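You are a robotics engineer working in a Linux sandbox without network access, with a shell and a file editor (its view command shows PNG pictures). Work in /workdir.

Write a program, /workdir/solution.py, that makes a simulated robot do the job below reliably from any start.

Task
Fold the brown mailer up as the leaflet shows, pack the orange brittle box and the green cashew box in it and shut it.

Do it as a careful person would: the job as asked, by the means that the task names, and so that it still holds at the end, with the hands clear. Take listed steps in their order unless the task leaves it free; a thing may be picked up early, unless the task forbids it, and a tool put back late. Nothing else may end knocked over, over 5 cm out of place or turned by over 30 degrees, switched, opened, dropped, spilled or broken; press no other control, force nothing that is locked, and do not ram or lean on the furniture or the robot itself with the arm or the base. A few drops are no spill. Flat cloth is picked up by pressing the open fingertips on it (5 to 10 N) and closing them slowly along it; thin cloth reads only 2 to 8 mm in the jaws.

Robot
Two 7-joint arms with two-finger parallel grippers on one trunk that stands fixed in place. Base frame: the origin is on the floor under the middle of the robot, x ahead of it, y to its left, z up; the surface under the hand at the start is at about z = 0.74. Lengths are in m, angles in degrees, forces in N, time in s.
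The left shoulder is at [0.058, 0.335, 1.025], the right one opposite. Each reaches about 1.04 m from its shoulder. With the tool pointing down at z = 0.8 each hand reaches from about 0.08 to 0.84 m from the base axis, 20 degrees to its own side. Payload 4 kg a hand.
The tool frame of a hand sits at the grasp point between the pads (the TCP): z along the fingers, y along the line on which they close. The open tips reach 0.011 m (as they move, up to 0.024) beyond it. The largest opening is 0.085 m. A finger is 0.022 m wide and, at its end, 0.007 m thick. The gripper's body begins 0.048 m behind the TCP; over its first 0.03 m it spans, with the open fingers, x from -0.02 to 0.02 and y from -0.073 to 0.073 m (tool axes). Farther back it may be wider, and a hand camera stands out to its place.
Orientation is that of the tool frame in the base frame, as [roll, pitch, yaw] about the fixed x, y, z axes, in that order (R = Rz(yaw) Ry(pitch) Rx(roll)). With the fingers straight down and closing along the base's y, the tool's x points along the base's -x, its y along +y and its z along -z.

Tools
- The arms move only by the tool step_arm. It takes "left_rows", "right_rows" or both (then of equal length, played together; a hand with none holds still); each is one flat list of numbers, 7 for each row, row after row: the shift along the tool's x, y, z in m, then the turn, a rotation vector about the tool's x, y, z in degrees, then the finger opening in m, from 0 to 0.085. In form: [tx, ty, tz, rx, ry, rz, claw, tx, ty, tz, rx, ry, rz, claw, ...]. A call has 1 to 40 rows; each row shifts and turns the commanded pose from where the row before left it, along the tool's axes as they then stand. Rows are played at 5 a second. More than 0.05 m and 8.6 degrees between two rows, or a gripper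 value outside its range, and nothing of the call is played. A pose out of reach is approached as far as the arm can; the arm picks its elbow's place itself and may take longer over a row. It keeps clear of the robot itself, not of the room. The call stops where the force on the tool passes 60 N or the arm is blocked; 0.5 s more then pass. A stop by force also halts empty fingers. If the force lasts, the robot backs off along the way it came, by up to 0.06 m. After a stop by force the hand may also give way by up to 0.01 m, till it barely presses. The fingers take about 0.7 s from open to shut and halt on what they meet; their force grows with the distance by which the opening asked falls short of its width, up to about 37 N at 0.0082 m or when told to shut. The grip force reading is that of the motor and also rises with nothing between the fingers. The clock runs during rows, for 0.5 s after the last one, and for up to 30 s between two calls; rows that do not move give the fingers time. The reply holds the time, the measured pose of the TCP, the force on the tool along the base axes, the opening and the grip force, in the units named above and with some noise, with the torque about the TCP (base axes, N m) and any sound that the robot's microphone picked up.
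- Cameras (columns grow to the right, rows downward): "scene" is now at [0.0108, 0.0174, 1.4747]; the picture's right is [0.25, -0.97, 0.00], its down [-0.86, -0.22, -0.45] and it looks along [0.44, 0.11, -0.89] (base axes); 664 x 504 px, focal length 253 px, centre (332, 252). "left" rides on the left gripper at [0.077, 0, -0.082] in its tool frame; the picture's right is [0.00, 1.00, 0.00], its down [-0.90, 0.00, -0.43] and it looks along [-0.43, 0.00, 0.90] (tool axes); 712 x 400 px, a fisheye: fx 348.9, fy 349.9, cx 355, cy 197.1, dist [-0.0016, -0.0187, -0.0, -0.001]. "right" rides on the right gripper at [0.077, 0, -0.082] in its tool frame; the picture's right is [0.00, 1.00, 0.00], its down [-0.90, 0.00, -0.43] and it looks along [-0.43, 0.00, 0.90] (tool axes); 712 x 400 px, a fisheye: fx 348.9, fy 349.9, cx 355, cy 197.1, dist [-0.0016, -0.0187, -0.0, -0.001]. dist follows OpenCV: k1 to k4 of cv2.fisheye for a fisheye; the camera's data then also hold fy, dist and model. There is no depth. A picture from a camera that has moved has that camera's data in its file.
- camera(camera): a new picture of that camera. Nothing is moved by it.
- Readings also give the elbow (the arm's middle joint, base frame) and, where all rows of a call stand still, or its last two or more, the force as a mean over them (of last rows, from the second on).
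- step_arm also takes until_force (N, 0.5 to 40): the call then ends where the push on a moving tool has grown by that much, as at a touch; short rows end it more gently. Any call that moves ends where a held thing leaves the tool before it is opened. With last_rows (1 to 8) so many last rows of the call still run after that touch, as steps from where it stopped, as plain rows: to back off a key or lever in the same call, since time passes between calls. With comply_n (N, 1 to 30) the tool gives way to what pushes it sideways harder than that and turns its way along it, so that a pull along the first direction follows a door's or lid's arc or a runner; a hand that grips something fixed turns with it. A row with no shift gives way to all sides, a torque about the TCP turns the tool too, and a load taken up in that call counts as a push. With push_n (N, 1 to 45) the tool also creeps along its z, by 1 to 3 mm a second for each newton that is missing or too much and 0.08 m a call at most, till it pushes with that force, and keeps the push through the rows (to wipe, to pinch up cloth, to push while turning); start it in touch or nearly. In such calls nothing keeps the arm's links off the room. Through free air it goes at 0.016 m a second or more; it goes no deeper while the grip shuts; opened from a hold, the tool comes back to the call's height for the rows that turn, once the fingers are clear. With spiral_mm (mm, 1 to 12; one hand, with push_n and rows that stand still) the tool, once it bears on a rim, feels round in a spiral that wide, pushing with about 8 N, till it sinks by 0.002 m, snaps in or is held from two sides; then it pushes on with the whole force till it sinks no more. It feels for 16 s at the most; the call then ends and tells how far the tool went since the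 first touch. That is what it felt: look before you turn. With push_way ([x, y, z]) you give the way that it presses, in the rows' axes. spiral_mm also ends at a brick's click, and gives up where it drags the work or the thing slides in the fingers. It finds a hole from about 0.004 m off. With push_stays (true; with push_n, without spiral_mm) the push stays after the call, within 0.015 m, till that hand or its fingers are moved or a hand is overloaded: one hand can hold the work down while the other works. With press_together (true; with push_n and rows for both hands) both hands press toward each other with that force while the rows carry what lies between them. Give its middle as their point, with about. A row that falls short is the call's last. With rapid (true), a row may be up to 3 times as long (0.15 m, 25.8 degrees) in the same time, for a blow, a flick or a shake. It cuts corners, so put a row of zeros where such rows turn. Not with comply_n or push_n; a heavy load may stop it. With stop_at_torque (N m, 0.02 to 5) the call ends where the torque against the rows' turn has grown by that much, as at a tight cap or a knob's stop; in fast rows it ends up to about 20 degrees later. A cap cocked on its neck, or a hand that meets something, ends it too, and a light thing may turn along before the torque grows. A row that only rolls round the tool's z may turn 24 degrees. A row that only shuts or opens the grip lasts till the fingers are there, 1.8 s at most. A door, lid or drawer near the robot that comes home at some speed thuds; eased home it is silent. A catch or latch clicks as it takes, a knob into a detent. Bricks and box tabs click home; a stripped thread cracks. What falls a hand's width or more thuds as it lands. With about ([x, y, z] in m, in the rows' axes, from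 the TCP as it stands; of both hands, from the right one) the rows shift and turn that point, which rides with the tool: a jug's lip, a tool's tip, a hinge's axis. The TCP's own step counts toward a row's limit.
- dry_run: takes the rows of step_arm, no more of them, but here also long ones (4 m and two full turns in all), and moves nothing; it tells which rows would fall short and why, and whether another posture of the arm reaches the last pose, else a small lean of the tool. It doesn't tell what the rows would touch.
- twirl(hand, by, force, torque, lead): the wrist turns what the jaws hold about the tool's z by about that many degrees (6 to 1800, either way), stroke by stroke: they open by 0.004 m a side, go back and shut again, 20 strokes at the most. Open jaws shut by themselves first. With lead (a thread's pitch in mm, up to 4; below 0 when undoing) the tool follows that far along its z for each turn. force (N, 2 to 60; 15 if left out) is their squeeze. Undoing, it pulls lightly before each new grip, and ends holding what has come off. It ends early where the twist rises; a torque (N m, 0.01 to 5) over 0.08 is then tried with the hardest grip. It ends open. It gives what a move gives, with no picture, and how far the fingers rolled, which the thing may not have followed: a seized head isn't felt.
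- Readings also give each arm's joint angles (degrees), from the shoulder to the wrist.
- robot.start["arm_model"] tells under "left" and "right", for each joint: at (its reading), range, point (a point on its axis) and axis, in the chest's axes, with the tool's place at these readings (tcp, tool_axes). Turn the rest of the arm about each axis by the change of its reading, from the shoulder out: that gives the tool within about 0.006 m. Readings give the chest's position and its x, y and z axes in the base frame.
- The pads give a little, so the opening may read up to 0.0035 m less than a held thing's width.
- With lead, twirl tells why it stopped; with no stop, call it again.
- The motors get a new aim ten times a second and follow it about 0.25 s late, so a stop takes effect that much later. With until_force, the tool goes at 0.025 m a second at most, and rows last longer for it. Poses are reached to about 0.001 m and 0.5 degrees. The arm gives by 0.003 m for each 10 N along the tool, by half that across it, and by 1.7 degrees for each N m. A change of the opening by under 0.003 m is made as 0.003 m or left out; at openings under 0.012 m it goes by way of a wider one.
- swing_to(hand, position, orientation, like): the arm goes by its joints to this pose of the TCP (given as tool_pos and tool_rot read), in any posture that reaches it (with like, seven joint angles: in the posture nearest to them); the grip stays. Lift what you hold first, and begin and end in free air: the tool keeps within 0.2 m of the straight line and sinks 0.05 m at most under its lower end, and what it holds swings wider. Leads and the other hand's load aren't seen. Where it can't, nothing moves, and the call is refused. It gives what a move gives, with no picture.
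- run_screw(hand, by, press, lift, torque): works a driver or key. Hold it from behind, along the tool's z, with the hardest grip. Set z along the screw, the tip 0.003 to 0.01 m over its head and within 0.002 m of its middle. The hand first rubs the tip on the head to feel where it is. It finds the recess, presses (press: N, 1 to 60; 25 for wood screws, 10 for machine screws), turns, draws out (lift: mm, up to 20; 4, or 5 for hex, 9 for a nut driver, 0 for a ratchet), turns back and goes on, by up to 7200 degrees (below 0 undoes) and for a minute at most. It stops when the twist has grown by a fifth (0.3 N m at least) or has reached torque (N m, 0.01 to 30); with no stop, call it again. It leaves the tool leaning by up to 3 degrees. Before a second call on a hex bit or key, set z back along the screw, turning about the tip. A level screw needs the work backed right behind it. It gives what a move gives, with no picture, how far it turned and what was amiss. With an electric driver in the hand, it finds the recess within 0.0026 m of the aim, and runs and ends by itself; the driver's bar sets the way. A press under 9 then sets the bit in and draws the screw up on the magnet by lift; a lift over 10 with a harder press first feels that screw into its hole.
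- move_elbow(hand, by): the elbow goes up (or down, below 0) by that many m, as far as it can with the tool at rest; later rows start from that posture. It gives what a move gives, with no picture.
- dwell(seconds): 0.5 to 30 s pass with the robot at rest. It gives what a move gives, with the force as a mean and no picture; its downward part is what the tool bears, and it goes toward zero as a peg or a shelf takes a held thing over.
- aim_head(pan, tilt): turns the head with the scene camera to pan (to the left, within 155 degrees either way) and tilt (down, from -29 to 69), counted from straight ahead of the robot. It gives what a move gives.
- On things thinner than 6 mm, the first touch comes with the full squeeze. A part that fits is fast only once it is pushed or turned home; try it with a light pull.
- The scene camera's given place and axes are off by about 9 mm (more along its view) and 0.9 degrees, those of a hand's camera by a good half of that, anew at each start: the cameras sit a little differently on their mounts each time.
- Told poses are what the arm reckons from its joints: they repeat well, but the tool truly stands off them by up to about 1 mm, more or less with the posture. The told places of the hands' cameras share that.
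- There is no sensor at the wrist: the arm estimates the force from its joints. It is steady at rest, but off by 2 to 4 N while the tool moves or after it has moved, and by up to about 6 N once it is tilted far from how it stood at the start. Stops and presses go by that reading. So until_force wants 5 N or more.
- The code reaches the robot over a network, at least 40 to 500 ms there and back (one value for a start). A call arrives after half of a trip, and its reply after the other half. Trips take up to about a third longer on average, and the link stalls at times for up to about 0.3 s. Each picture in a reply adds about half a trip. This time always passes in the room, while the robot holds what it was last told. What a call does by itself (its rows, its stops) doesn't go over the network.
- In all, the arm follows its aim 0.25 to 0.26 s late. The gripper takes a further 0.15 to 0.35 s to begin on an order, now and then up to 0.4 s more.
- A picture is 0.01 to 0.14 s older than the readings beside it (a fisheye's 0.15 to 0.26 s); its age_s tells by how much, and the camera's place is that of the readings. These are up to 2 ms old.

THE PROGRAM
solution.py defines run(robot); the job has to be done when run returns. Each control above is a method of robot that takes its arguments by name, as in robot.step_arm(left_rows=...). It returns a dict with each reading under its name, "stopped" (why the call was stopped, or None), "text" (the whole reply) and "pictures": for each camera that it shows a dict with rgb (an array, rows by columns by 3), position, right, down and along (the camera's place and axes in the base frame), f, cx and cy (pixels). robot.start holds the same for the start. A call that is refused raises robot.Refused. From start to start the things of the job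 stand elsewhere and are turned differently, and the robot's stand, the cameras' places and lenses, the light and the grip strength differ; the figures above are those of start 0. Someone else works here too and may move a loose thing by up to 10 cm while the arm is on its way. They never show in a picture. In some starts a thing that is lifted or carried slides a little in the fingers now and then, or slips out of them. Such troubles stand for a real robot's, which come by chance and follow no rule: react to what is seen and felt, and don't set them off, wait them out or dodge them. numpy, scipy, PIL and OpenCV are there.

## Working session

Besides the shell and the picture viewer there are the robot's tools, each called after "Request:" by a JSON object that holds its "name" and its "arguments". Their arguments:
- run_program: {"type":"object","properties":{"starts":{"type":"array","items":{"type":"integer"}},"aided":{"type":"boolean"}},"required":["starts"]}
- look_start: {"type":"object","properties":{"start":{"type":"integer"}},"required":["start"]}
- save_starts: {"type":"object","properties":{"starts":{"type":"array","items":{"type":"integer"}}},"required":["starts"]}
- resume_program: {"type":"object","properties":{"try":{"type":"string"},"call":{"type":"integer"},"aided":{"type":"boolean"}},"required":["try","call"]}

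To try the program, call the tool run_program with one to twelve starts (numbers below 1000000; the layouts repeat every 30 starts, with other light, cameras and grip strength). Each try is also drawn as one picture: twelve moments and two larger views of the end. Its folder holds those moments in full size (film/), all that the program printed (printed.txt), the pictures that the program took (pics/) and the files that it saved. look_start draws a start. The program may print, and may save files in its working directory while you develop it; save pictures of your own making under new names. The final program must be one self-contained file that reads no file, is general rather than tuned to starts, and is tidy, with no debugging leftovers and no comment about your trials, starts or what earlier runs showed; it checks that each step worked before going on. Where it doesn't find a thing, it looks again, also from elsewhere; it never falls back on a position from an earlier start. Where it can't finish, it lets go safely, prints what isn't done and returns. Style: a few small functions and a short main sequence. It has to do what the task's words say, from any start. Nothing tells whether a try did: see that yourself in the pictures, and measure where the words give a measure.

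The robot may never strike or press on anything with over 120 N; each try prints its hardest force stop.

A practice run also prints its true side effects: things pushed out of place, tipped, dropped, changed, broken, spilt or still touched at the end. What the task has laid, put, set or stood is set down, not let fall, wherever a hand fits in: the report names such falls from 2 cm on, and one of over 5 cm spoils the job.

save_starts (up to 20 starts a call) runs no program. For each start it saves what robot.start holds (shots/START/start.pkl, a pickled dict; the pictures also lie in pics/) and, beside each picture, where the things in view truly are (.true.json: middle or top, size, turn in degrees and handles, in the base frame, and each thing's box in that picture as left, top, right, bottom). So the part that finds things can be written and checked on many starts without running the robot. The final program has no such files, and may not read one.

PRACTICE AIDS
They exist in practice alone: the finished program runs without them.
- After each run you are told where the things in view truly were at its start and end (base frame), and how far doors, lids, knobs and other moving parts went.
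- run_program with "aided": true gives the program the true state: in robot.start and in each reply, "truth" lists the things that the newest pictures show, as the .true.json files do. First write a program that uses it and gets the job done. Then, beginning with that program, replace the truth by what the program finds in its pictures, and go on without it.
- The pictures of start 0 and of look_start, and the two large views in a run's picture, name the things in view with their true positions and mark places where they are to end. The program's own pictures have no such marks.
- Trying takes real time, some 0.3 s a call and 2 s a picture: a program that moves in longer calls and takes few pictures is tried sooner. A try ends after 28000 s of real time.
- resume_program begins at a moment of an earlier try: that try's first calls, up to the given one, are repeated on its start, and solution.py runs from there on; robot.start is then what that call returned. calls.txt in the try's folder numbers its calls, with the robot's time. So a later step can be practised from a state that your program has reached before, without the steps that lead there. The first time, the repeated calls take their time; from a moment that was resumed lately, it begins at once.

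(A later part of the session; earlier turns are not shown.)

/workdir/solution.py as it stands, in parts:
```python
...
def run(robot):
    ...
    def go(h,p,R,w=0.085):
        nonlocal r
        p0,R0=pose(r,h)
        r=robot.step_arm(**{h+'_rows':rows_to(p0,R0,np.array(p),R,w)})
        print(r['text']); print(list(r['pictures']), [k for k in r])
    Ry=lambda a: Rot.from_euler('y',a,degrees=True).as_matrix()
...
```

```bash
cd /workdir; ls -R runs | head -40; cat runs/003_start0/calls.txt | cut -c1-200; grep -n -i -E "stop|leant" runs/003_start0/printed.txt | cut -c1-200 | grep -v "^.*\[\]" | head -20; cat runs/003_start0/truth.json | head -c 3000
```

```text
runs:
003_start0

runs/003_start0:
calls.txt
film
film.png
pics
printed.txt
solution.py
truth.json

runs/003_start0/film:
00_0s.png
01_0s.png
02_6s.png
03_6s.png
04_6s.png
05_12s.png
06_12s.png
07_17s.png
08_17s.png
09_17s.png
10_20s.png
11_20s.png

runs/003_start0/pics:
000_left.json
000_left.png
000_right.json
000_right.png
000_scene.json
000_scene.png
014_right.json
014_right.png
1 2.2 s step_arm
2 4.4 s step_arm
3 5.6 s step_arm
4 6.8 s step_arm
5 8.3 s step_arm
6 9.8 s step_arm
7 11.6 s step_arm
8 14.1 s step_arm
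9 16.8 s step_arm
10 19.9 s step_arm
11 20.0 s camera
41:the left upper arm leant on something, up to 30 N
45:stops so far: 1
46:stopped in row 3 (left hand): the arm was blocked (upper arm on something outside); the commanded pose is now the measured one
69:stops so far: 1
92:stops so far: 1
112:the left upper arm leant on something, up to 32 N
116:stops so far: 2
117:stopped in row 4 (left hand): the arm was blocked (upper arm on something outside); the commanded pose is now the measured one
137:the left upper arm leant on something, up to 12 N
141:stops so far: 2
161:the left upper arm leant on something, up to 13 N
165:stops so far: 2
185:the left upper arm leant on something, up to 14 N
189:stops so far: 2
209:the left upper arm leant on something, up to 11 N
213:stops so far: 2
233:the left upper arm leant on something, up to 15 N
237:stops so far: 2
[{"name": "brown mailer", "centre": [0.364, -0.151, 0.741], "size": [0.206, 0.123, 0.003], "yaw": -96.0, "tilt": 0, "foot_top_z": [0.74, 0.743]}, {"name": "orange brittle box", "centre": [0.382, 0.297, 0.749], "size": [0.095, 0.045, 0.018], "yaw": -34.0, "tilt": 0, "foot_top_z": [0.74, 0.758]}, {"name": "brown mailer inside", "top": [0.368, -0.152, 0.743], "size": [0.162, 0.096], "yaw": -96.0}, {"name": "green cashew box", "centre": [0.429, 0.153, 0.75], "size": [0.08, 0.05, 0.02], "yaw": -27.0, "tilt": 0, "foot_top_z": [0.74, 0.76]}, {"name": "brown mailer front wall", "centre": [0.271, -0.142, 0.741], "moves": "turns", "axis": [0.1, 0.99, 0.0], "pivot": [0.302, -0.145, 0.741], "now": 0.0, "shut_open": [90.0, 0.0]}, {"name": "leaflet", "centre": [0.674, 0.261, 0.873], "size": [0.42, 0.193, 0.265], "yaw": -92.0, "tilt": 0, "foot_top_z": [0.74, 1.005]}, {"name": "brown mailer back wall", "centre": [0.456, -0.161, 0.741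], "moves": "turns", "axis": [-0.1, -0.99, 0.0], "pivot": [0.425, -0.158, 0.741], "now": -0.0, "shut_open": [90.0, 0.0]}, {"name": "brown mailer right outer wall", "centre": [0.35, -0.286, 0.741], "moves": "turns", "axis": [-0.99, 0.1, 0.0], "pivot": [0.353, -0.254, 0.741], "now": 0.0, "shut_open": [90.0, 0.0]}, {"name": "brown mailer right front ear", "centre": [0.259, -0.269, 0.741], "handles": [[0.261, -0.291, 0.741]], "moves": "turns", "axis": [-0.99, 0.1, 0.0], "pivot": [0.26, -0.241, 0.741], "now": -0.0, "shut_open": [90.0, 0.0]}, {"name": "brown mailer left outer wall", "centre": [0.377, -0.017, 0.741], "moves": "turns", "axis": [0.99, -0.1, 0.0], "pivot": [0.374, -0.049, 0.741], "now": 0.0, "shut_open": [90.0, 0.0]}, {"name": "brown mailer left front ear", "centre": [0.285, -0.015, 0.741], "handles": [[0.292, 0.006, 0.741]], "moves": "turns", "axis": [0.99, -0.1, 0.0], "pivot": [0.281, -0.043, 0.741], "now": -0.0, "shut_open": [90.0, 0.0]}, {"name": "brown mailer right wall top", "centre": [0.346, -0.32, 0.741], "moves": "turns", "axis": [-0.99, 0.1, 0.0], "pivot": [0.347, -0.317, 0.741], "now": 0.0, "shut_open": [90.0, 0.0]}, {"name": "brown mailer left wall top", "centre": [0.381, 0.017, 0.741], "moves": "turns", "axis": [0.99, -0.1, 0.0], "pivot": [0.381, 0.014, 0.741], "now": 0.0, "shut_open": [90.0, 0.0]}, {"name": "brown mailer right back ear", "centre": [0.442, -0.288, 0.741], "handles": [[0.436, -0.309, 0.741]], "moves": "turns", "axis": [-0.99, 0.1, 0.0], "pivot": [0.447, -0.26, 0.741], "now": 0.0, "shut_open": [90.0, 0.0]}, {"name": "brown mailer left back ear", "centre": [0.468, -0.034, 0.741], "handles": [[0.466, -0.012, 0.741]], "moves": "turns", "axis": [0.99, -0.1, 0.0], "pivot": [0.467, -0.062, 0.741], "now": 0.0, "shut_open": [90.0, 0.0]}, {"name":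 "brown mailer right inner wall", "centre": [0.343, -0.355, 0.741], "handles": [[0.341, -0.378, 0.741]], "moves": "turns", "axis": [-0.99, 0.1, 0.0], "pivot": [0.346, -0.324, 0.741], "now": 0.0, "shut_open": [90.0, 0.0]}]
```

View /workdir/runs/003_start0/film.png

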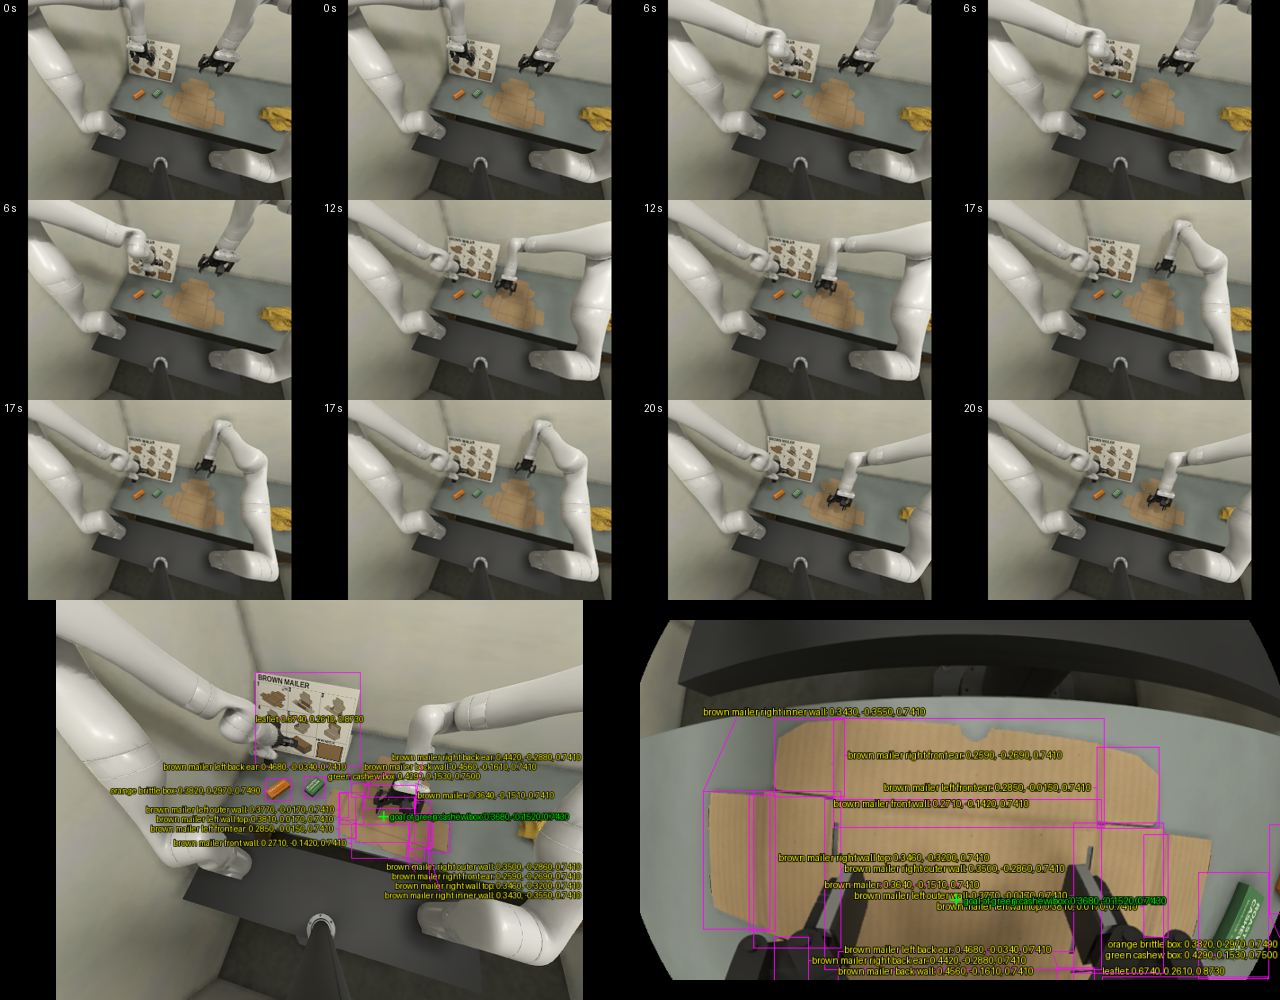

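```bash
cd /workdir; python3 - <<'E'
s=open('solution.py').read()
i=s.index("        print(r['text'])")
s=s[:i]+'''        print(r['stopped']); robot.dwell(seconds=0.5); robot.camera(camera=h)
    Ry=lambda a: Rot.from_euler('y',a,degrees=True).as_matrix()
    go('left',[0.58,0.36,0.92],Ry(-35)@D)
    go('left',[0.63,0.42,0.95],Ry(-35)@D)
    go('left',[0.63,0.29,0.95],Ry(-35)@D)
    go('left',[0.61,0.29,0.86],Ry(-35)@D)
    go('left',[0.61,0.42,0.86],Ry(-35)@D)
    go('left',[0.45,0.35,1.0],D)
    Rz=Rot.from_euler('z',22,degrees=True).as_matrix()
    c=np.array([0.482,-0.141,0])
    for x,y,z in [(0.08,0,1.05),(0,0,0.87),(0.02,0.14,0.82),(0.02,-0.14,0.82),(0.2,0,0.87),(-0.05,0,0.82)]:
        go('right',c+Rz@np.array([x+0.035,y,z]),Rz@Ry(25)@D)
'''
open('solution.py','w').write(s)
E
```

```text
(no output)
```

Request:
{"name": "run_program", "arguments": {"starts": [4]}}

```text
start 4: the program ran to its end; ended at 38 s after 36 calls; force stops 0; side effects: none; picture: runs/004_start4/film.png
truly, at the start (base frame, m): brown mailer middle [0.482, -0.141, 0.741], turned -68.0 degrees; orange brittle box middle [0.41, 0.308, 0.749], turned 34.0 degrees; brown mailer inside top [0.485, -0.14, 0.743], turned -68.0 degrees; green cashew box middle [0.457, 0.19, 0.75], turned 161.0 degrees; brown mailer right outer wall middle [0.532, -0.267, 0.741], turned to 0.0 degrees (shut 90.0, open 0.0); brown mailer right front ear middle [0.444, -0.294, 0.741], turned to -0.0 degrees (shut 90.0, open 0.0); leaflet middle [0.72, 0.357, 0.873], turned -92.0 degrees; brown mailer right wall top middle [0.545, -0.299, 0.741], turned to 0.0 degrees (shut 90.0, open 0.0); brown mailer left inner wall middle [0.405, 0.048, 0.741], turned to 0.0 degrees (shut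 90.0, open 0.0); brown mailer front wall middle [0.396, -0.176, 0.741], turned to 0.0 degrees (shut 90.0, open 0.0); brown mailer right inner wall middle [0.558, -0.331, 0.741], turned to 0.0 degrees (shut 90.0, open 0.0); brown mailer right back ear middle [0.614, -0.225, 0.741], turned to 0.0 degrees (shut 90.0, open 0.0); brown mailer left back ear middle [0.519, 0.011, 0.741], turned to 0.0 degrees (shut 90.0, open 0.0); brown mailer left lid wing middle [0.61, 0.035, 0.741], turned to 0.0 degrees (shut 90.0, open 0.0); brown mailer left wall top middle [0.418, 0.016, 0.741], turned to 0.0 degrees (shut 90.0, open 0.0); brown mailer back wall middle [0.568, -0.107, 0.741], turned to -0.0 degrees (shut 90.0, open 0.0)
truly, at the end (base frame, m): brown mailer middle [0.482, -0.141, 0.741], turned -68.0 degrees; orange brittle box middle [0.41, 0.308, 0.749], turned 34.0 degrees; brown mailer inside top [0.485, -0.14, 0.743], turned -68.0 degrees; green cashew box middle [0.457, 0.19, 0.75], turned 161.0 degrees; brown mailer front wall middle [0.396, -0.176, 0.741], turned to 0.0 degrees (shut 90.0, open 0.0); brown mailer back wall middle [0.568, -0.107, 0.741], turned to -0.0 degrees (shut 90.0, open 0.0); brown mailer right outer wall middle [0.532, -0.267, 0.741], turned to 0.0 degrees (shut 90.0, open 0.0); brown mailer left outer wall middle [0.431, -0.016, 0.741], turned to 0.0 degrees (shut 90.0, open 0.0); brown mailer right front ear middle [0.444, -0.294, 0.741], turned to -0.0 degrees (shut 90.0, open 0.0); brown mailer left front ear middle [0.349, -0.058, 0.741], turned to -0.0 degrees (shut 90.0, open 0.0); brown mailer right back ear middle [0.614, -0.225, 0.741], turned to 0.0 degrees (shut 90.0, open 0.0); brown mailer left back ear middle [0.519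, 0.011, 0.741], turned to 0.0 degrees (shut 90.0, open 0.0); brown mailer right wall top middle [0.545, -0.299, 0.741], turned to 0.0 degrees (shut 90.0, open 0.0); brown mailer left wall top middle [0.418, 0.016, 0.741], turned to 0.0 degrees (shut 90.0, open 0.0); brown mailer lid middle [0.653, -0.072, 0.741], turned to -0.0 degrees (shut 90.0, open 0.0); brown mailer right inner wall middle [0.558, -0.331, 0.741], turned to 0.0 degrees (shut 90.0, open 0.0)
truly, parts that move: brown mailer right outer wall turns from 90 (shut) to 0 (open) degrees: 0 at the start, 0 to 0 on the way, 0 at the end; brown mailer right front ear turns from 90 (shut) to 0 (open) degrees: -0 at the start, -0 to -0 on the way, -0 at the end; brown mailer right wall top turns from 90 (shut) to 0 (open) degrees: 0 at the start, 0 to 0 on the way, 0 at the end; brown mailer left inner wall turns from 90 (shut) to 0 (open) degrees: 0 at the start, 0 to 0 on the way, 0 at the end; brown mailer front wall turns from 90 (shut) to 0 (open) degrees: 0 at the start, 0 to 0 on the way, 0 at the end; brown mailer right inner wall turns from 90 (shut) to 0 (open) degrees: 0 at the start, 0 to 0 on the way, 0 at the end; brown mailer right back ear turns from 90 (shut) to 0 (open) degrees: 0 at the start, 0 to 0 on the way, 0 at the end; brown mailer left back ear turns from 90 (shut) to 0 (open) degrees: 0 at the start, 0 to 0 on the way, 0 at the end
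None
None
None
None
None
None
None
None
None
None
None
None
```

```bash
cd /workdir; ls runs/004_start4/pics/*.png; cat > cam.py <<'E'
import json,cv2,numpy as np
def load(path):
    c=json.load(open(path.replace('.png','.json'))); c['rgb']=cv2.imread(path)[:,:,::-1].copy(); return c
def project(c,P):
    P=np.asarray(P,float); d=P-np.array(c['position'])
    x,y,z=d@np.array(c['right']),d@np.array(c['down']),d@np.array(c['along'])
    if c.get('model')=='fisheye':
        r=np.hypot(x,y)+1e-12; t=np.arctan2(r,z); k=c['dist']
        td=t*(1+k[0]*t**2+k[1]*t**4+k[2]*t**6+k[3]*t**8)
        return np.stack([c['cx']+c['f']*td*x/r,c['cy']+c['fy']*td*y/r],-1)
    return np.stack([c['cx']+c['f']*x/z,c['cy']+c['f']*y/z],-1)
def plane(c,o,u,v,ur,vr,res):
    U,V=np.meshgrid(np.arange(ur[0],ur[1],res),np.arange(vr[1],vr[0],-res))
    P=np.array(o)+U[...,None]*np.array(u)+V[...,None]*np.array(v)
    m=project(c,P).astype(np.float32)
    return cv2.remap(c['rgb'],m[...,0],m[...,1],cv2.INTER_CUBIC)
E
python3 - <<'E'
import glob,cv2,numpy as np
f=sorted(glob.glob('runs/004_start4/pics/*_left.png'))[1:]
ims=[cv2.rotate(cv2.imread(x),cv2.ROTATE_180) for x in f[1:5]]
m=np.vstack([np.hstack([ims[0],ims[1]]),np.hstack([ims[3],ims[2]])])
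cv2.imwrite('m.png',cv2.resize(m,None,fx=1.3,fy=1.3,interpolation=cv2.INTER_CUBIC))
E
```

```text
runs/004_start4/pics/000_left.png
runs/004_start4/pics/000_right.png
runs/004_start4/pics/000_scene.png
runs/004_start4/pics/003_left.png
runs/004_start4/pics/007_left.png
runs/004_start4/pics/010_left.png
runs/004_start4/pics/014_left.png
runs/004_start4/pics/017_left.png
runs/004_start4/pics/021_left.png
runs/004_start4/pics/024_right.png
runs/004_start4/pics/028_right.png
runs/004_start4/pics/032_right.png
runs/004_start4/pics/035_right.png
runs/004_start4/pics/039_right.png
runs/004_start4/pics/042_right.png
```

View /workdir/m.png

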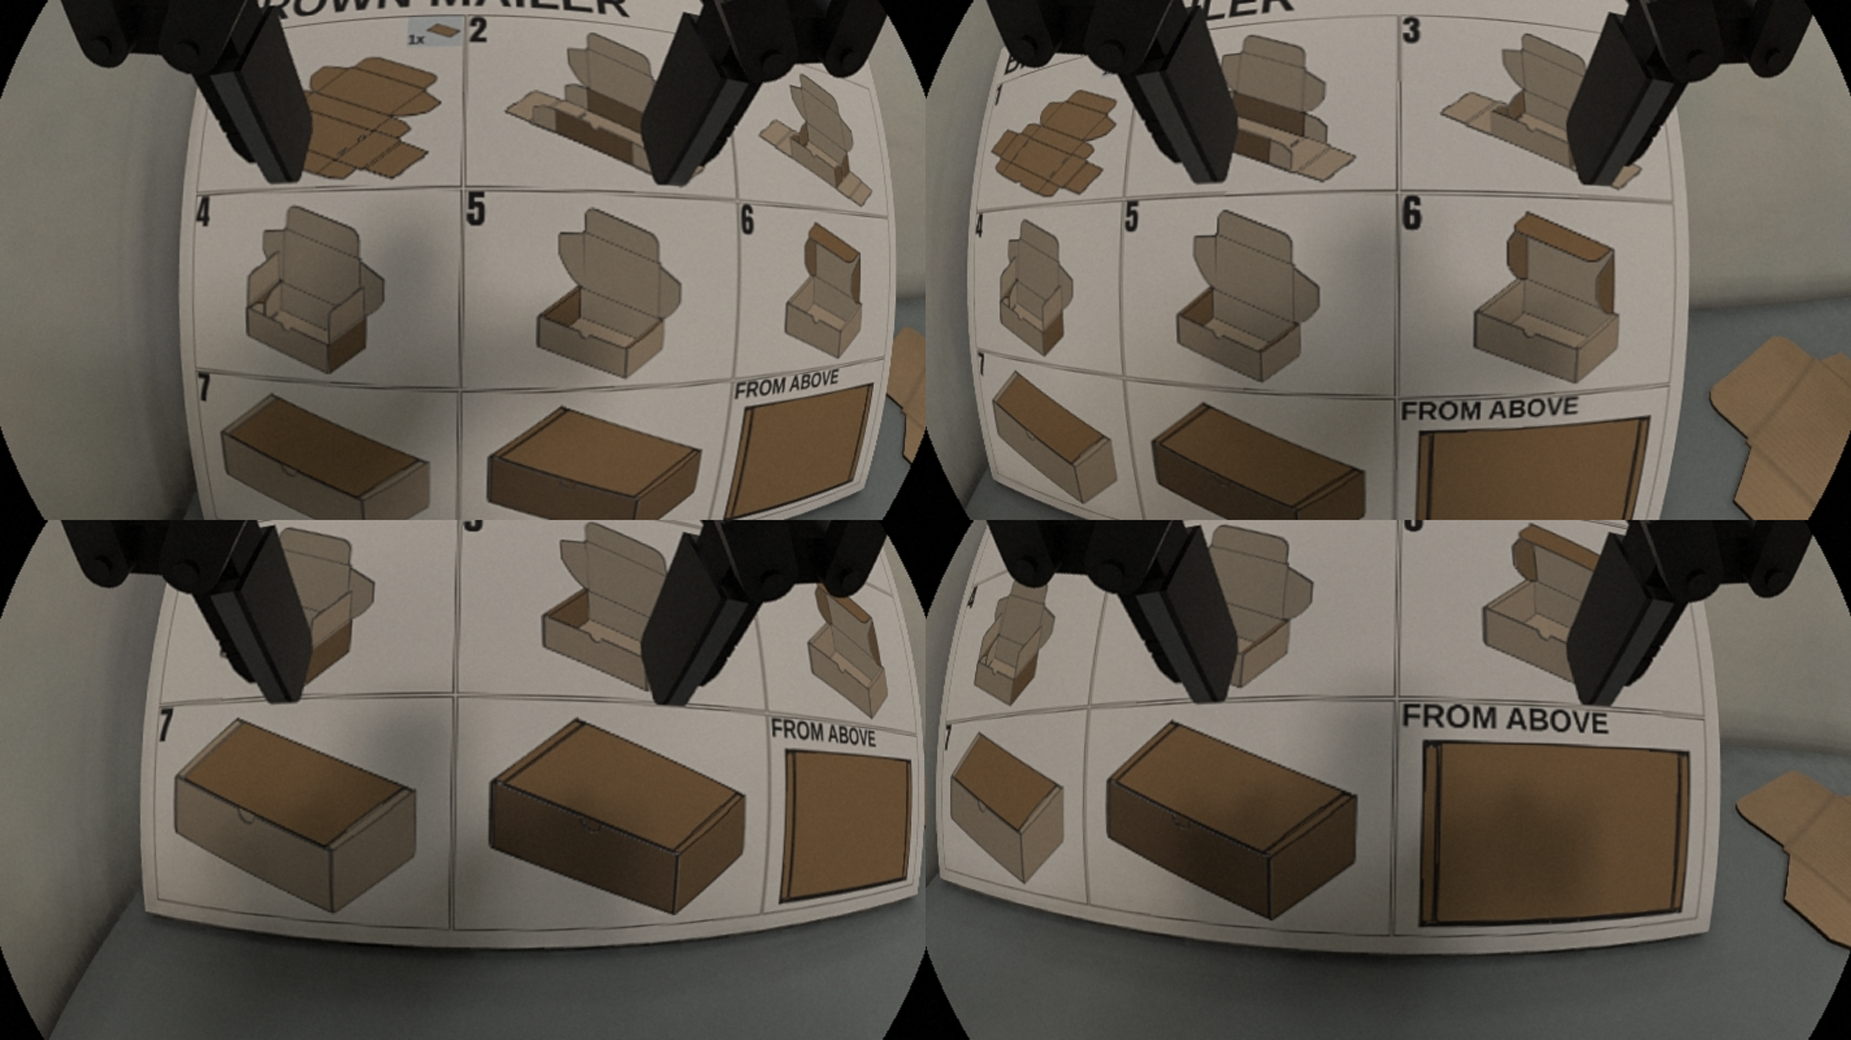

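```bash
cd /workdir
python3 - <<'E'
import glob,cv2,numpy as np
from cam import *
f=sorted(glob.glob('runs/004_start4/pics/*_right.png'))[1:]
a=np.radians(-68); u=np.array([np.cos(a),np.sin(a),0]); v=np.array([-np.sin(a),np.cos(a),0])
o=np.array([0.482,-0.141,0.743])
res=0.0004
im=plane(load(f[0]),o,u,v,(-.26,.26),(-.15,.33),res)
im=cv2.convertScaleAbs(im,alpha=1.6)
for x in range(-25,26,5):
    px=int((x/100+.26)/res); cv2.line(im,(px,0),(px,15),(255,255,0),1); cv2.putText(im,str(x),(px,28),0,0.5,(255,255,0))
for y in range(-15,33,5):
    py=int((.33-y/100)/res); cv2.line(im,(0,py),(15,py),(255,255,0),1); cv2.putText(im,str(y),(18,py),0,0.5,(255,255,0))
cv2.imwrite('m.png',im[:,:,::-1])
ims=[cv2.convertScaleAbs(cv2.imread(x),alpha=1.5) for x in f[2:6]]
cv2.imwrite('m2.png',np.vstack([np.hstack(ims[:2]),np.hstack(ims[2:])]))
E
```

```text
(no output)
```

View /workdir/m.png

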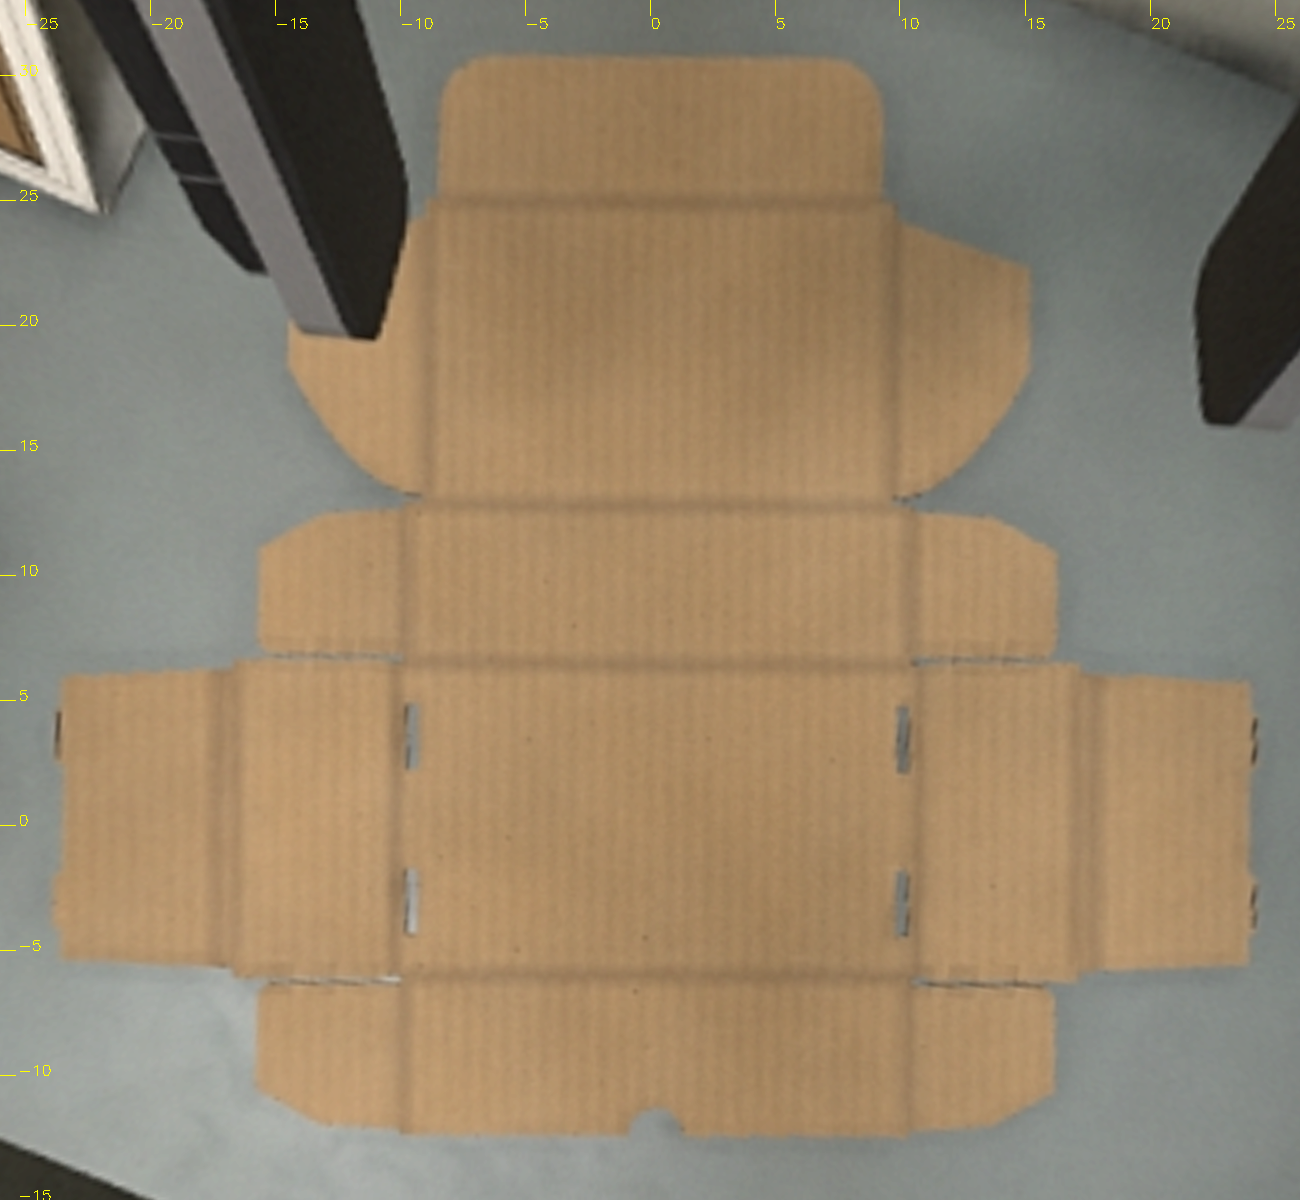

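View /workdir/m2.png

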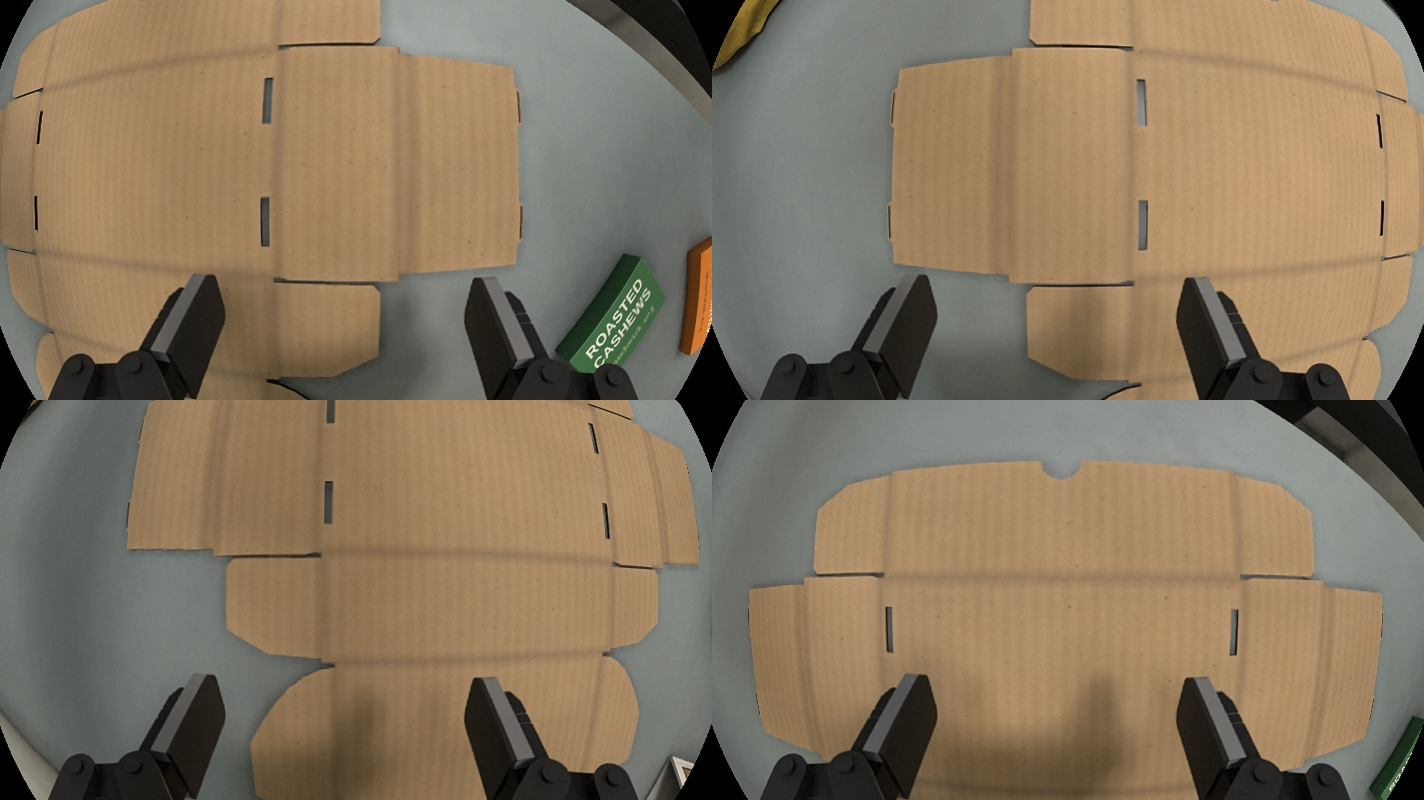

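```bash
cd /workdir; python3 - <<'E'
import json,numpy as np,collections
acc=collections.defaultdict(list)
for s in range(30):
    T={}
    for c in ['scene','left','right']:
        for t in json.load(open(f'shots/{s}/pics/000_{c}.true.json'))['things']: T[t['name']]=t
    m=T['brown mailer']; a=np.radians(m['yaw']); R=np.array([[np.cos(a),-np.sin(a),0],[np.sin(a),np.cos(a),0],[0,0,1]])
    for n,t in T.items():
        if 'pivot' in t:
            h=t.get('handles',[[np.nan]*3])[0]
            acc[n].append(np.r_[(np.array(t['pivot'])-m['centre'])@R,(np.array(t['centre'])-m['centre'])@R,(np.array(h)-m['centre'])@R])
for n,v in sorted(acc.items()):
    v=np.mean(v,0)*1000; print(n[13:].ljust(20),len(acc[n]),'pivot',v[:2].round(1),'centre',v[3:5].round(1),'handle',v[6:8].round(1))
E
cat > lib.py <<'E'
import numpy as np
from scipy.spatial.transform import Rotation as Rot

TABLE = 0.740
DOWN = np.diag([-1.0, 1.0, -1.0])


def rot(axis, deg):
    return Rot.from_euler(axis, deg, degrees=True).as_matrix()


def reach(w):
    """How far the fingertips stand beyond the TCP at opening w."""
    return 0.011 + np.sqrt(0.0575 ** 2 - (w / 2 - 0.0057) ** 2) - 0.044


class Rig:
    def __init__(self, robot):
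        self.robot = robot
        self.last = robot.start
        self.aim = {}
        for h in ('left', 'right'):
            self.sync(h)
            self.aim[h] = self.aim[h][:2] + (float(np.clip(self.last[h + '_width'], 0, 0.085)),)

    def measured(self, h):
        r = self.last
        return np.array(r[h + '_tool_pos']), rot('xyz', r[h + '_tool_rot'])

    def sync(self, h):
        self.aim[h] = self.measured(h) + (self.aim[h][2] if h in self.aim else 0,)

    def play(self, left=None, right=None, step=0.03, turn=8.0, **opts):
        paths = {h: p for h, p in (('left', left), ('right', right)) if p}
        count = max(len(p) for p in paths.values())
        poses = {h: [] for h in paths}
        at = {h: self.aim[h] for h in paths}
        for i in range(count):
            to = {h: p[min(i, len(p) - 1)] for h, p in paths.items()}
            rv = {h: Rot.from_matrix(at[h][1].T @ to[h][1]).as_rotvec() for h in paths}
            n = max(1, *(int(np.ceil(max(np.linalg.norm(to[h][0] - at[h][0]) / step,
                                         np.degrees(np.linalg.norm(rv[h])) / turn) - 1e-6)) for h in paths))
            for h in paths:
                for t in np.arange(1, n + 1) / n:
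                    poses[h].append((at[h][0] + t * (to[h][0] - at[h][0]),
                                     at[h][1] @ Rot.from_rotvec(t * rv[h]).as_matrix(),
                                     at[h][2] + t * (to[h][2] - at[h][2])))
            at = to
        for i in range(0, len(next(iter(poses.values()))), 40):
            rows = {}
            for h in paths:
                rows[h + '_rows'] = []
                for p, R, w in poses[h][i:i + 40]:
                    p0, R0, _ = self.aim[h]
                    rows[h + '_rows'] += [float(x) for x in (*R0.T @ (p - p0), *Rot.from_matrix(R0.T @ R).as_rotvec(degrees=True), np.clip(w, 0, 0.085))]
                    self.aim[h] = (p, R, w)
            self.last = self.robot.step_arm(**rows, **opts)
            if self.last['stopped']:
                for h in paths:
                    self.sync(h)
                break
        return self.last


class Frame:
    def __init__(self, x, y, yaw):
        self.o = np.array([x, y, TABLE])
        self.R = rot('z', yaw)

    def pose(self, tip, R, w=0.0, side=0):
        """tip in mm in the mailer's frame; R tool axes in that frame; side picks a finger."""
        R = self.R @ R
        return self.o + self.R @ (np.array(tip, float) / 1000) - R @ [0, side * w / 2, reach(w)], R, w

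    def tip(self, p, R, w=0.0, side=0):
        return 1000 * self.R.T @ (p + R @ [0, side * w / 2, reach(w)] - self.o)


def tool(cam, lean_to=0, lean=0):
    """Fingers down with the camera toward bearing `cam`; the wrist leans by `lean` toward bearing `lean_to`."""
    return rot('z', lean_to) @ rot('y', lean) @ rot('z', cam - lean_to + 180) @ DOWN
E
cat > dbg.py <<'E'

SHORT = {'front wall':'F','back wall':'B','lid':'LID','left front ear':'lfe','right front ear':'rfe','left back ear':'lbe','right back ear':'rbe','left outer wall':'lo','left wall top':'lt','left inner wall':'li','right outer wall':'ro','right wall top':'rt','right inner wall':'ri','left lid wing':'lw','right lid wing':'rw'}
def truth_frame(r):
    t = [t for t in r['truth'] if t['name'] == 'brown mailer'][0]
    return Frame(t['centre'][0], t['centre'][1], t['yaw'])
def say(rig, box, tag=''):
    r = rig.last
    s = f"[{tag}] t={r['time']}"
    for h in ('left', 'right'):
        s += f" {h[0].upper()} {box.tip(*rig.measured(h), r[h+'_width']).round(1)} w{r[h+'_width']*1000:.1f} F{(box.R.T @ r[h+'_force']).round(1)}"
    if r['stopped']: s += ' STOP ' + str(r['stopped'])[:110]
    for k in r:
        if 'leant' in k or 'sound' in k or 'heard' in k or 'short' in k: s += f' <{k}: {r[k]}>'
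    s += '\n     '
    for t in r.get('truth') or []:
        n = t['name'][13:]
        if t['name'] == 'brown mailer': s += f" M{(1000*box.R.T@(np.array(t['centre'])-box.o)).round(0)} yaw{t['yaw']} tilt{t['tilt']}"
    s += ' ' + ' '.join(sorted(f"{SHORT.get(t['name'][13:], t['name'][13:])}={t['now']:.0f}" for t in r.get('truth') or [] if 'now' in t and abs(t['now']) >= 1))
    print(s)
def snap(rig, *cams):
    for c in cams:
        r = rig.robot.camera(camera=c)
        rig.last = {**rig.last, **r}
E
cat > mk.sh <<'E'
#!/bin/bash
cat lib.py dbg.py $1 > solution.py; python3 -c "import solution"
E
chmod +x mk.sh
cat > e1.py <<'E'

def run(robot):
    rig = Rig(robot); box = truth_frame(robot.start)
    P = box.pose
    RL = tool(-90, 180, 25)
    RR = tool(-90)
    rig.play(left=[P([-60,-30,150],RL), P([-60,-30,15],RL)]); say(rig,box,'above')
    rig.play(left=[P([-60,-30,-5],RL)], until_force=8); say(rig,box,'touch'); print(rig.last['text'])
    rig.last = robot.dwell(seconds=1); say(rig,box,'dwell')
    rig.play(right=[P([50,-140,100],RR), P([50,-140,10],RR)]); say(rig,box,'above')
    rig.play(right=[P([50,-140,-5],RR)], until_force=6); say(rig,box,'touch')
    z = box.tip(*rig.measured('right'))[2]
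    rig.play(right=[P([50,-140,z+1.5],RR)]); say(rig,box,'ease')
    rig.play(right=[P([50,-130,z+1.5],RR)], until_force=5); say(rig,box,'edge')
    snap(rig,'scene','right')
    v = box.tip(*rig.measured('right'))[1]
    for a0 in (0,10,20,30,40,50,60,70,80):
        rig.play(right=[P([50,v+63.5*(1-np.cos(np.radians(a)))+0.5,z+1.5+62*np.sin(np.radians(a))-max(0,a-10)*0.2],RR) for a in (a0+2.5,a0+5,a0+7.5,a0+10)]); say(rig,box,f'arc{a0+10}')
    snap(rig,'scene','right')
    rig.play(right=[P([50,-150,40],RR)]); say(rig,box,'back')
    for i in range(3):
        rig.last = robot.dwell(seconds=5); say(rig,box,'dwell')
    snap(rig,'scene')
E
./mk.sh e1.py
```

```text
back wall            30 pivot [ 0.1 61.5] centre [ 0.  93.2] handle [nan nan]
front wall           20 pivot [  0.1 -61.4] centre [  0.1 -92.7] handle [nan nan]
left back ear        26 pivot [-99.9  93.7] centre [-127.5   91.6] handle [-149.4   87.7]
left front ear       8 pivot [-99.9 -93.5] centre [-127.4  -91.6] handle [-149.7  -87.7]
left inner wall      20 pivot [-173.1   -0.3] centre [-204.1   -0.3] handle [-227.5   -0.4]
left lid wing        15 pivot [-91.8 182.6] centre [-115.2  185.3] handle [-137.9  198. ]
left outer wall      18 pivot [-1.033e+02 -1.000e-01] centre [-135.   -0.] handle [nan nan]
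left wall top        15 pivot [-1.662e+02  1.000e-01] centre [-169.9    0. ] handle [nan nan]
lid                  25 pivot [  0.  124.5] centre [ -0.  184.5] handle [nan nan]
right back ear       29 pivot [99.9 93.8] centre [127.5  91.7] handle [149.3  87.9]
right front ear      16 pivot [100.  -93.6] centre [127.6 -91.5] handle [149.4 -87.6]
right inner wall     18 pivot [173.1   0.4] centre [204.2   0.5] handle [227.4   0.5]
right lid wing       23 pivot [ 91.8 182.9] centre [115.2 185.5] handle [137.9 198.5]
right outer wall     30 pivot [1.034e+02 1.000e-01] centre [135.1   0.2] handle [nan nan]
right wall top       24 pivot [1.663e+02 1.000e-01] centre [1.699e+02 1.000e-01] handle [nan nan]
tuck flap            16 pivot [ -0.3 244. ] centre [-2.000e-01  2.722e+02] handle [-2.000e-01  2.923e+02]
```

Request:
{"name": "run_program", "arguments": {"starts": [2], "aided": true}}

```text
start 2: the program ran to its end; ended at 45 s after 25 calls; force stops 0; side effects: order box is still touched; picture: runs/005_start2/film.png
truly, at the start (base frame, m): brown mailer middle [0.482, -0.13, 0.741], turned -85.0 degrees; orange brittle box middle [0.53, 0.176, 0.749], turned -7.0 degrees; brown mailer inside top [0.486, -0.13, 0.743], turned -85.0 degrees; green cashew box middle [0.421, 0.306, 0.75], turned -1.0 degrees; brown mailer right outer wall middle [0.494, -0.264, 0.741], turned to 0.0 degrees (shut 90.0, open 0.0); brown mailer right wall top middle [0.497, -0.299, 0.741], turned to 0.0 degrees (shut 90.0, open 0.0); brown mailer right front ear middle [0.402, -0.265, 0.741], turned to -0.0 degrees (shut 90.0, open 0.0); brown mailer right back ear middle [0.585, -0.248, 0.741], turned to 0.0 degrees (shut 90.0, open 0.0); brown mailer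 right inner wall middle [0.5, -0.333, 0.741], turned to 0.0 degrees (shut 90.0, open 0.0); brown mailer front wall middle [0.389, -0.139, 0.741], turned to 0.0 degrees (shut 90.0, open 0.0); brown mailer back wall middle [0.574, -0.121, 0.741], turned to -0.0 degrees (shut 90.0, open 0.0); leaflet middle [0.728, 0.278, 0.873], turned -92.0 degrees; brown mailer right lid wing middle [0.677, -0.228, 0.741], turned to 0.0 degrees (shut 90.0, open 0.0); brown mailer left inner wall middle [0.463, 0.073, 0.741], turned to 0.0 degrees (shut 90.0, open 0.0); brown mailer lid middle [0.665, -0.113, 0.741], turned to -0.0 degrees (shut 90.0, open 0.0); brown mailer left wall top middle [0.466, 0.039, 0.741], turned to 0.0 degrees (shut 90.0, open 0.0)
truly, at the end (base frame, m): brown mailer middle [0.487, -0.129, 0.741], turned -84.0 degrees; orange brittle box middle [0.53, 0.176, 0.749], turned -7.0 degrees; brown mailer inside top [0.491, -0.129, 0.743], turned -84.0 degrees; green cashew box middle [0.421, 0.306, 0.75], turned -1.0 degrees; brown mailer left outer wall middle [0.472, 0.005, 0.741], turned to 0.0 degrees (shut 90.0, open 0.0); brown mailer left front ear middle [0.382, -0.012, 0.742], turned to 0.0 degrees (shut 90.0, open 0.0); brown mailer front wall middle [0.394, -0.139, 0.742], turned to 0.0 degrees (shut 90.0, open 0.0); brown mailer left wall top middle [0.469, 0.04, 0.741], turned to -0.0 degrees (shut 90.0, open 0.0); brown mailer right front ear middle [0.409, -0.266, 0.742], turned to 0.0 degrees (shut 90.0, open 0.0); brown mailer left back ear middle [0.564, 0.007, 0.742], turned to 0.0 degrees (shut 90.0, open 0.0); brown mailer left inner wall middle [0.465, 0.074, 0.741], turned to 0.0 degrees (shut 90.0, open 0.0); brown mailer back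 wall middle [0.579, -0.119, 0.741], turned to -0.0 degrees (shut 90.0, open 0.0); brown mailer right outer wall middle [0.501, -0.263, 0.741], turned to 0.0 degrees (shut 90.0, open 0.0); brown mailer right wall top middle [0.505, -0.298, 0.742], turned to 0.0 degrees (shut 90.0, open 0.0); brown mailer left lid wing middle [0.659, 0.005, 0.742], turned to 0.0 degrees (shut 90.0, open 0.0); brown mailer right inner wall middle [0.508, -0.332, 0.742], turned to -0.0 degrees (shut 90.0, open 0.0)
truly, parts that move: brown mailer right outer wall turns from 90 (shut) to 0 (open) degrees: 0 at the start, 0 to 0 on the way, 0 at the end; brown mailer right wall top turns from 90 (shut) to 0 (open) degrees: 0 at the start, 0 to 0 on the way, 0 at the end; brown mailer right front ear turns from 90 (shut) to 0 (open) degrees: -0 at the start, -0 to -0 on the way, 0 at the end; brown mailer right back ear turns from 90 (shut) to 0 (open) degrees: 0 at the start, 0 to 0 on the way, 0 at the end; brown mailer right inner wall turns from 90 (shut) to 0 (open) degrees: 0 at the start, 0 to 0 on the way, -0 at the end; brown mailer front wall turns from 90 (shut) to 0 (open) degrees: 0 at the start, 0 to 0 on the way, 0 at the end; brown mailer back wall turns from 90 (shut) to 0 (open) degrees: -0 at the start, -0 to -0 on the way, -0 at the end; brown mailer right lid wing turns from 90 (shut) to 0 (open) degrees: 0 at the start, 0 to 0 on the way, 0 at the end
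] t=10.0 L [-59.  -29.8   4.9] w0.0 F[0.4 2.2 3.9] R [  50.6 -139.6   10.2] w0.0 F[-0.3 -0.1 -0.4]
      M[0. 0. 1.] yaw-85.0 tilt0 
[touch] t=11.3 L [-59.1 -29.8   5. ] w0.0 F[0.3 2.1 3.1] R [  50.4 -139.4   -0. ] w0.0 F[-0.2  1.2  0.4] STOP stopped in row 1 (right hand): the force on the tool changed by as much as was asked; the commanded pose now l
      M[0. 0. 1.] yaw-85.0 tilt0 
[ease] t=12.9 L [-59.  -29.8   5. ] w0.0 F[0.3 2.2 2.6] R [  49.2 -140.8    1.5] w0.0 F[-0.7  0.3 -0.8]
      M[0. 0. 1.] yaw-85.0 tilt0 
[edge] t=13.9 L [-58.9 -29.8   5. ] w0.0 F[0.6 1.9 2.4] R [  49.6 -130.8    1.8] w0.0 F[-0.8 -0.5 -0.2]
      M[-1.  5.  1.] yaw-84.0 tilt0 
[arc10] t=15.6 L [-59.  -29.9   5. ] w0.0 F[0.7 1.8 2.5] R [  50.  -129.6   12.1] w0.0 F[ 0.4  0.1 -0.6]
      M[-1.  5.  1.] yaw-84.0 tilt0 
[arc20] t=16.9 L [-59.  -29.9   5. ] w0.0 F[0.6 1.8 2.6] R [  49.8 -126.5   20.4] w0.0 F[-0.8 -0.6 -1.4]
      M[-1.  5.  1.] yaw-84.0 tilt0 
[arc30] t=18.3 L [-59.  -29.9   5. ] w0.0 F[0.6 1.8 2.5] R [  49.8 -122.5   28.7] w0.0 F[-0.9 -0.3 -0.2]
      M[-1.  5.  1.] yaw-84.0 tilt0 
[arc40] t=19.7 L [-59.  -29.9   5. ] w0.0 F[0.4 1.8 2.6] R [  49.6 -115.9   35.3] w0.0 F[-0.7  0.1 -0.8]
      M[-1.  5.  1.] yaw-84.0 tilt0 
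[arc50] t=21.1 L [-59.  -29.9   5. ] w0.0 F[0.4 1.8 2.5] R [  49.3 -107.9   40.5] w0.0 F[-0.7  0.3 -1.2]
      M[-1.  5.  1.] yaw-84.0 tilt0 
[arc60] t=22.5 L [-59.  -29.9   5. ] w0.0 F[0.5 1.8 2.4] R [ 49.4 -98.7  45. ] w0.0 F[-2.2 -0.3 -0.2]
      M[-1.  5.  1.] yaw-84.0 tilt0 
[arc70] t=23.9 L [-59.  -29.9   5. ] w0.0 F[0.4 1.8 2.5] R [ 49.2 -89.   47.9] w0.0 F[-0.7  0.1 -0.9]
      M[-1.  5.  1.] yaw-84.0 tilt0 
[arc80] t=25.3 L [-59.  -29.9   5. ] w0.0 F[0.5 1.8 2.5] R [ 49.8 -78.8  48. ] w0.0 F[-0.5 -0.2 -0.1]
      M[-1.  5.  1.] yaw-84.0 tilt0 
[arc90] t=26.7 L [-59.  -29.9   5. ] w0.0 F[0.5 1.8 2.4] R [ 49.6 -67.5  47.5] w0.0 F[-1.1 -0.3 -0.9]
      M[-1.  5.  1.] yaw-84.0 tilt0 
[back] t=28.1 L [-59.1 -29.8   5. ] w0.0 F[0.3 1.9 2.8] R [  49.7 -150.    40.5] w0.0 F[ 0.1  0.5 -0.4]
      M[-1.  5.  1.] yaw-84.0 tilt0 
[dwell] t=33.7 L [-59.  -29.9   5. ] w0.0 F[0.5 1.8 2.5] R [  49.5 -150.3   40.2] w0.0 F[-0.2  0.6  0.1]
      M[-1.  5.  1.] yaw-84.0 tilt0 
[dwell] t=39.3 L [-59.  -29.9   5. ] w0.0 F[0.4 1.6 2.5] R [  49.5 -150.3   40.2] w0.0 F[-0.3  0.6  0.2]
      M[-1.  5.  1.] yaw-84.0 tilt0 
[dwell] t=44.9 L [-59.  -29.9   5. ] w0.0 F[0.4 1.7 2.6] R [  49.5 -150.3   40.2] w0.0 F[-0.2  0.6  0.1]
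      M[-1.  5.  1.] yaw-84.0 tilt0
```

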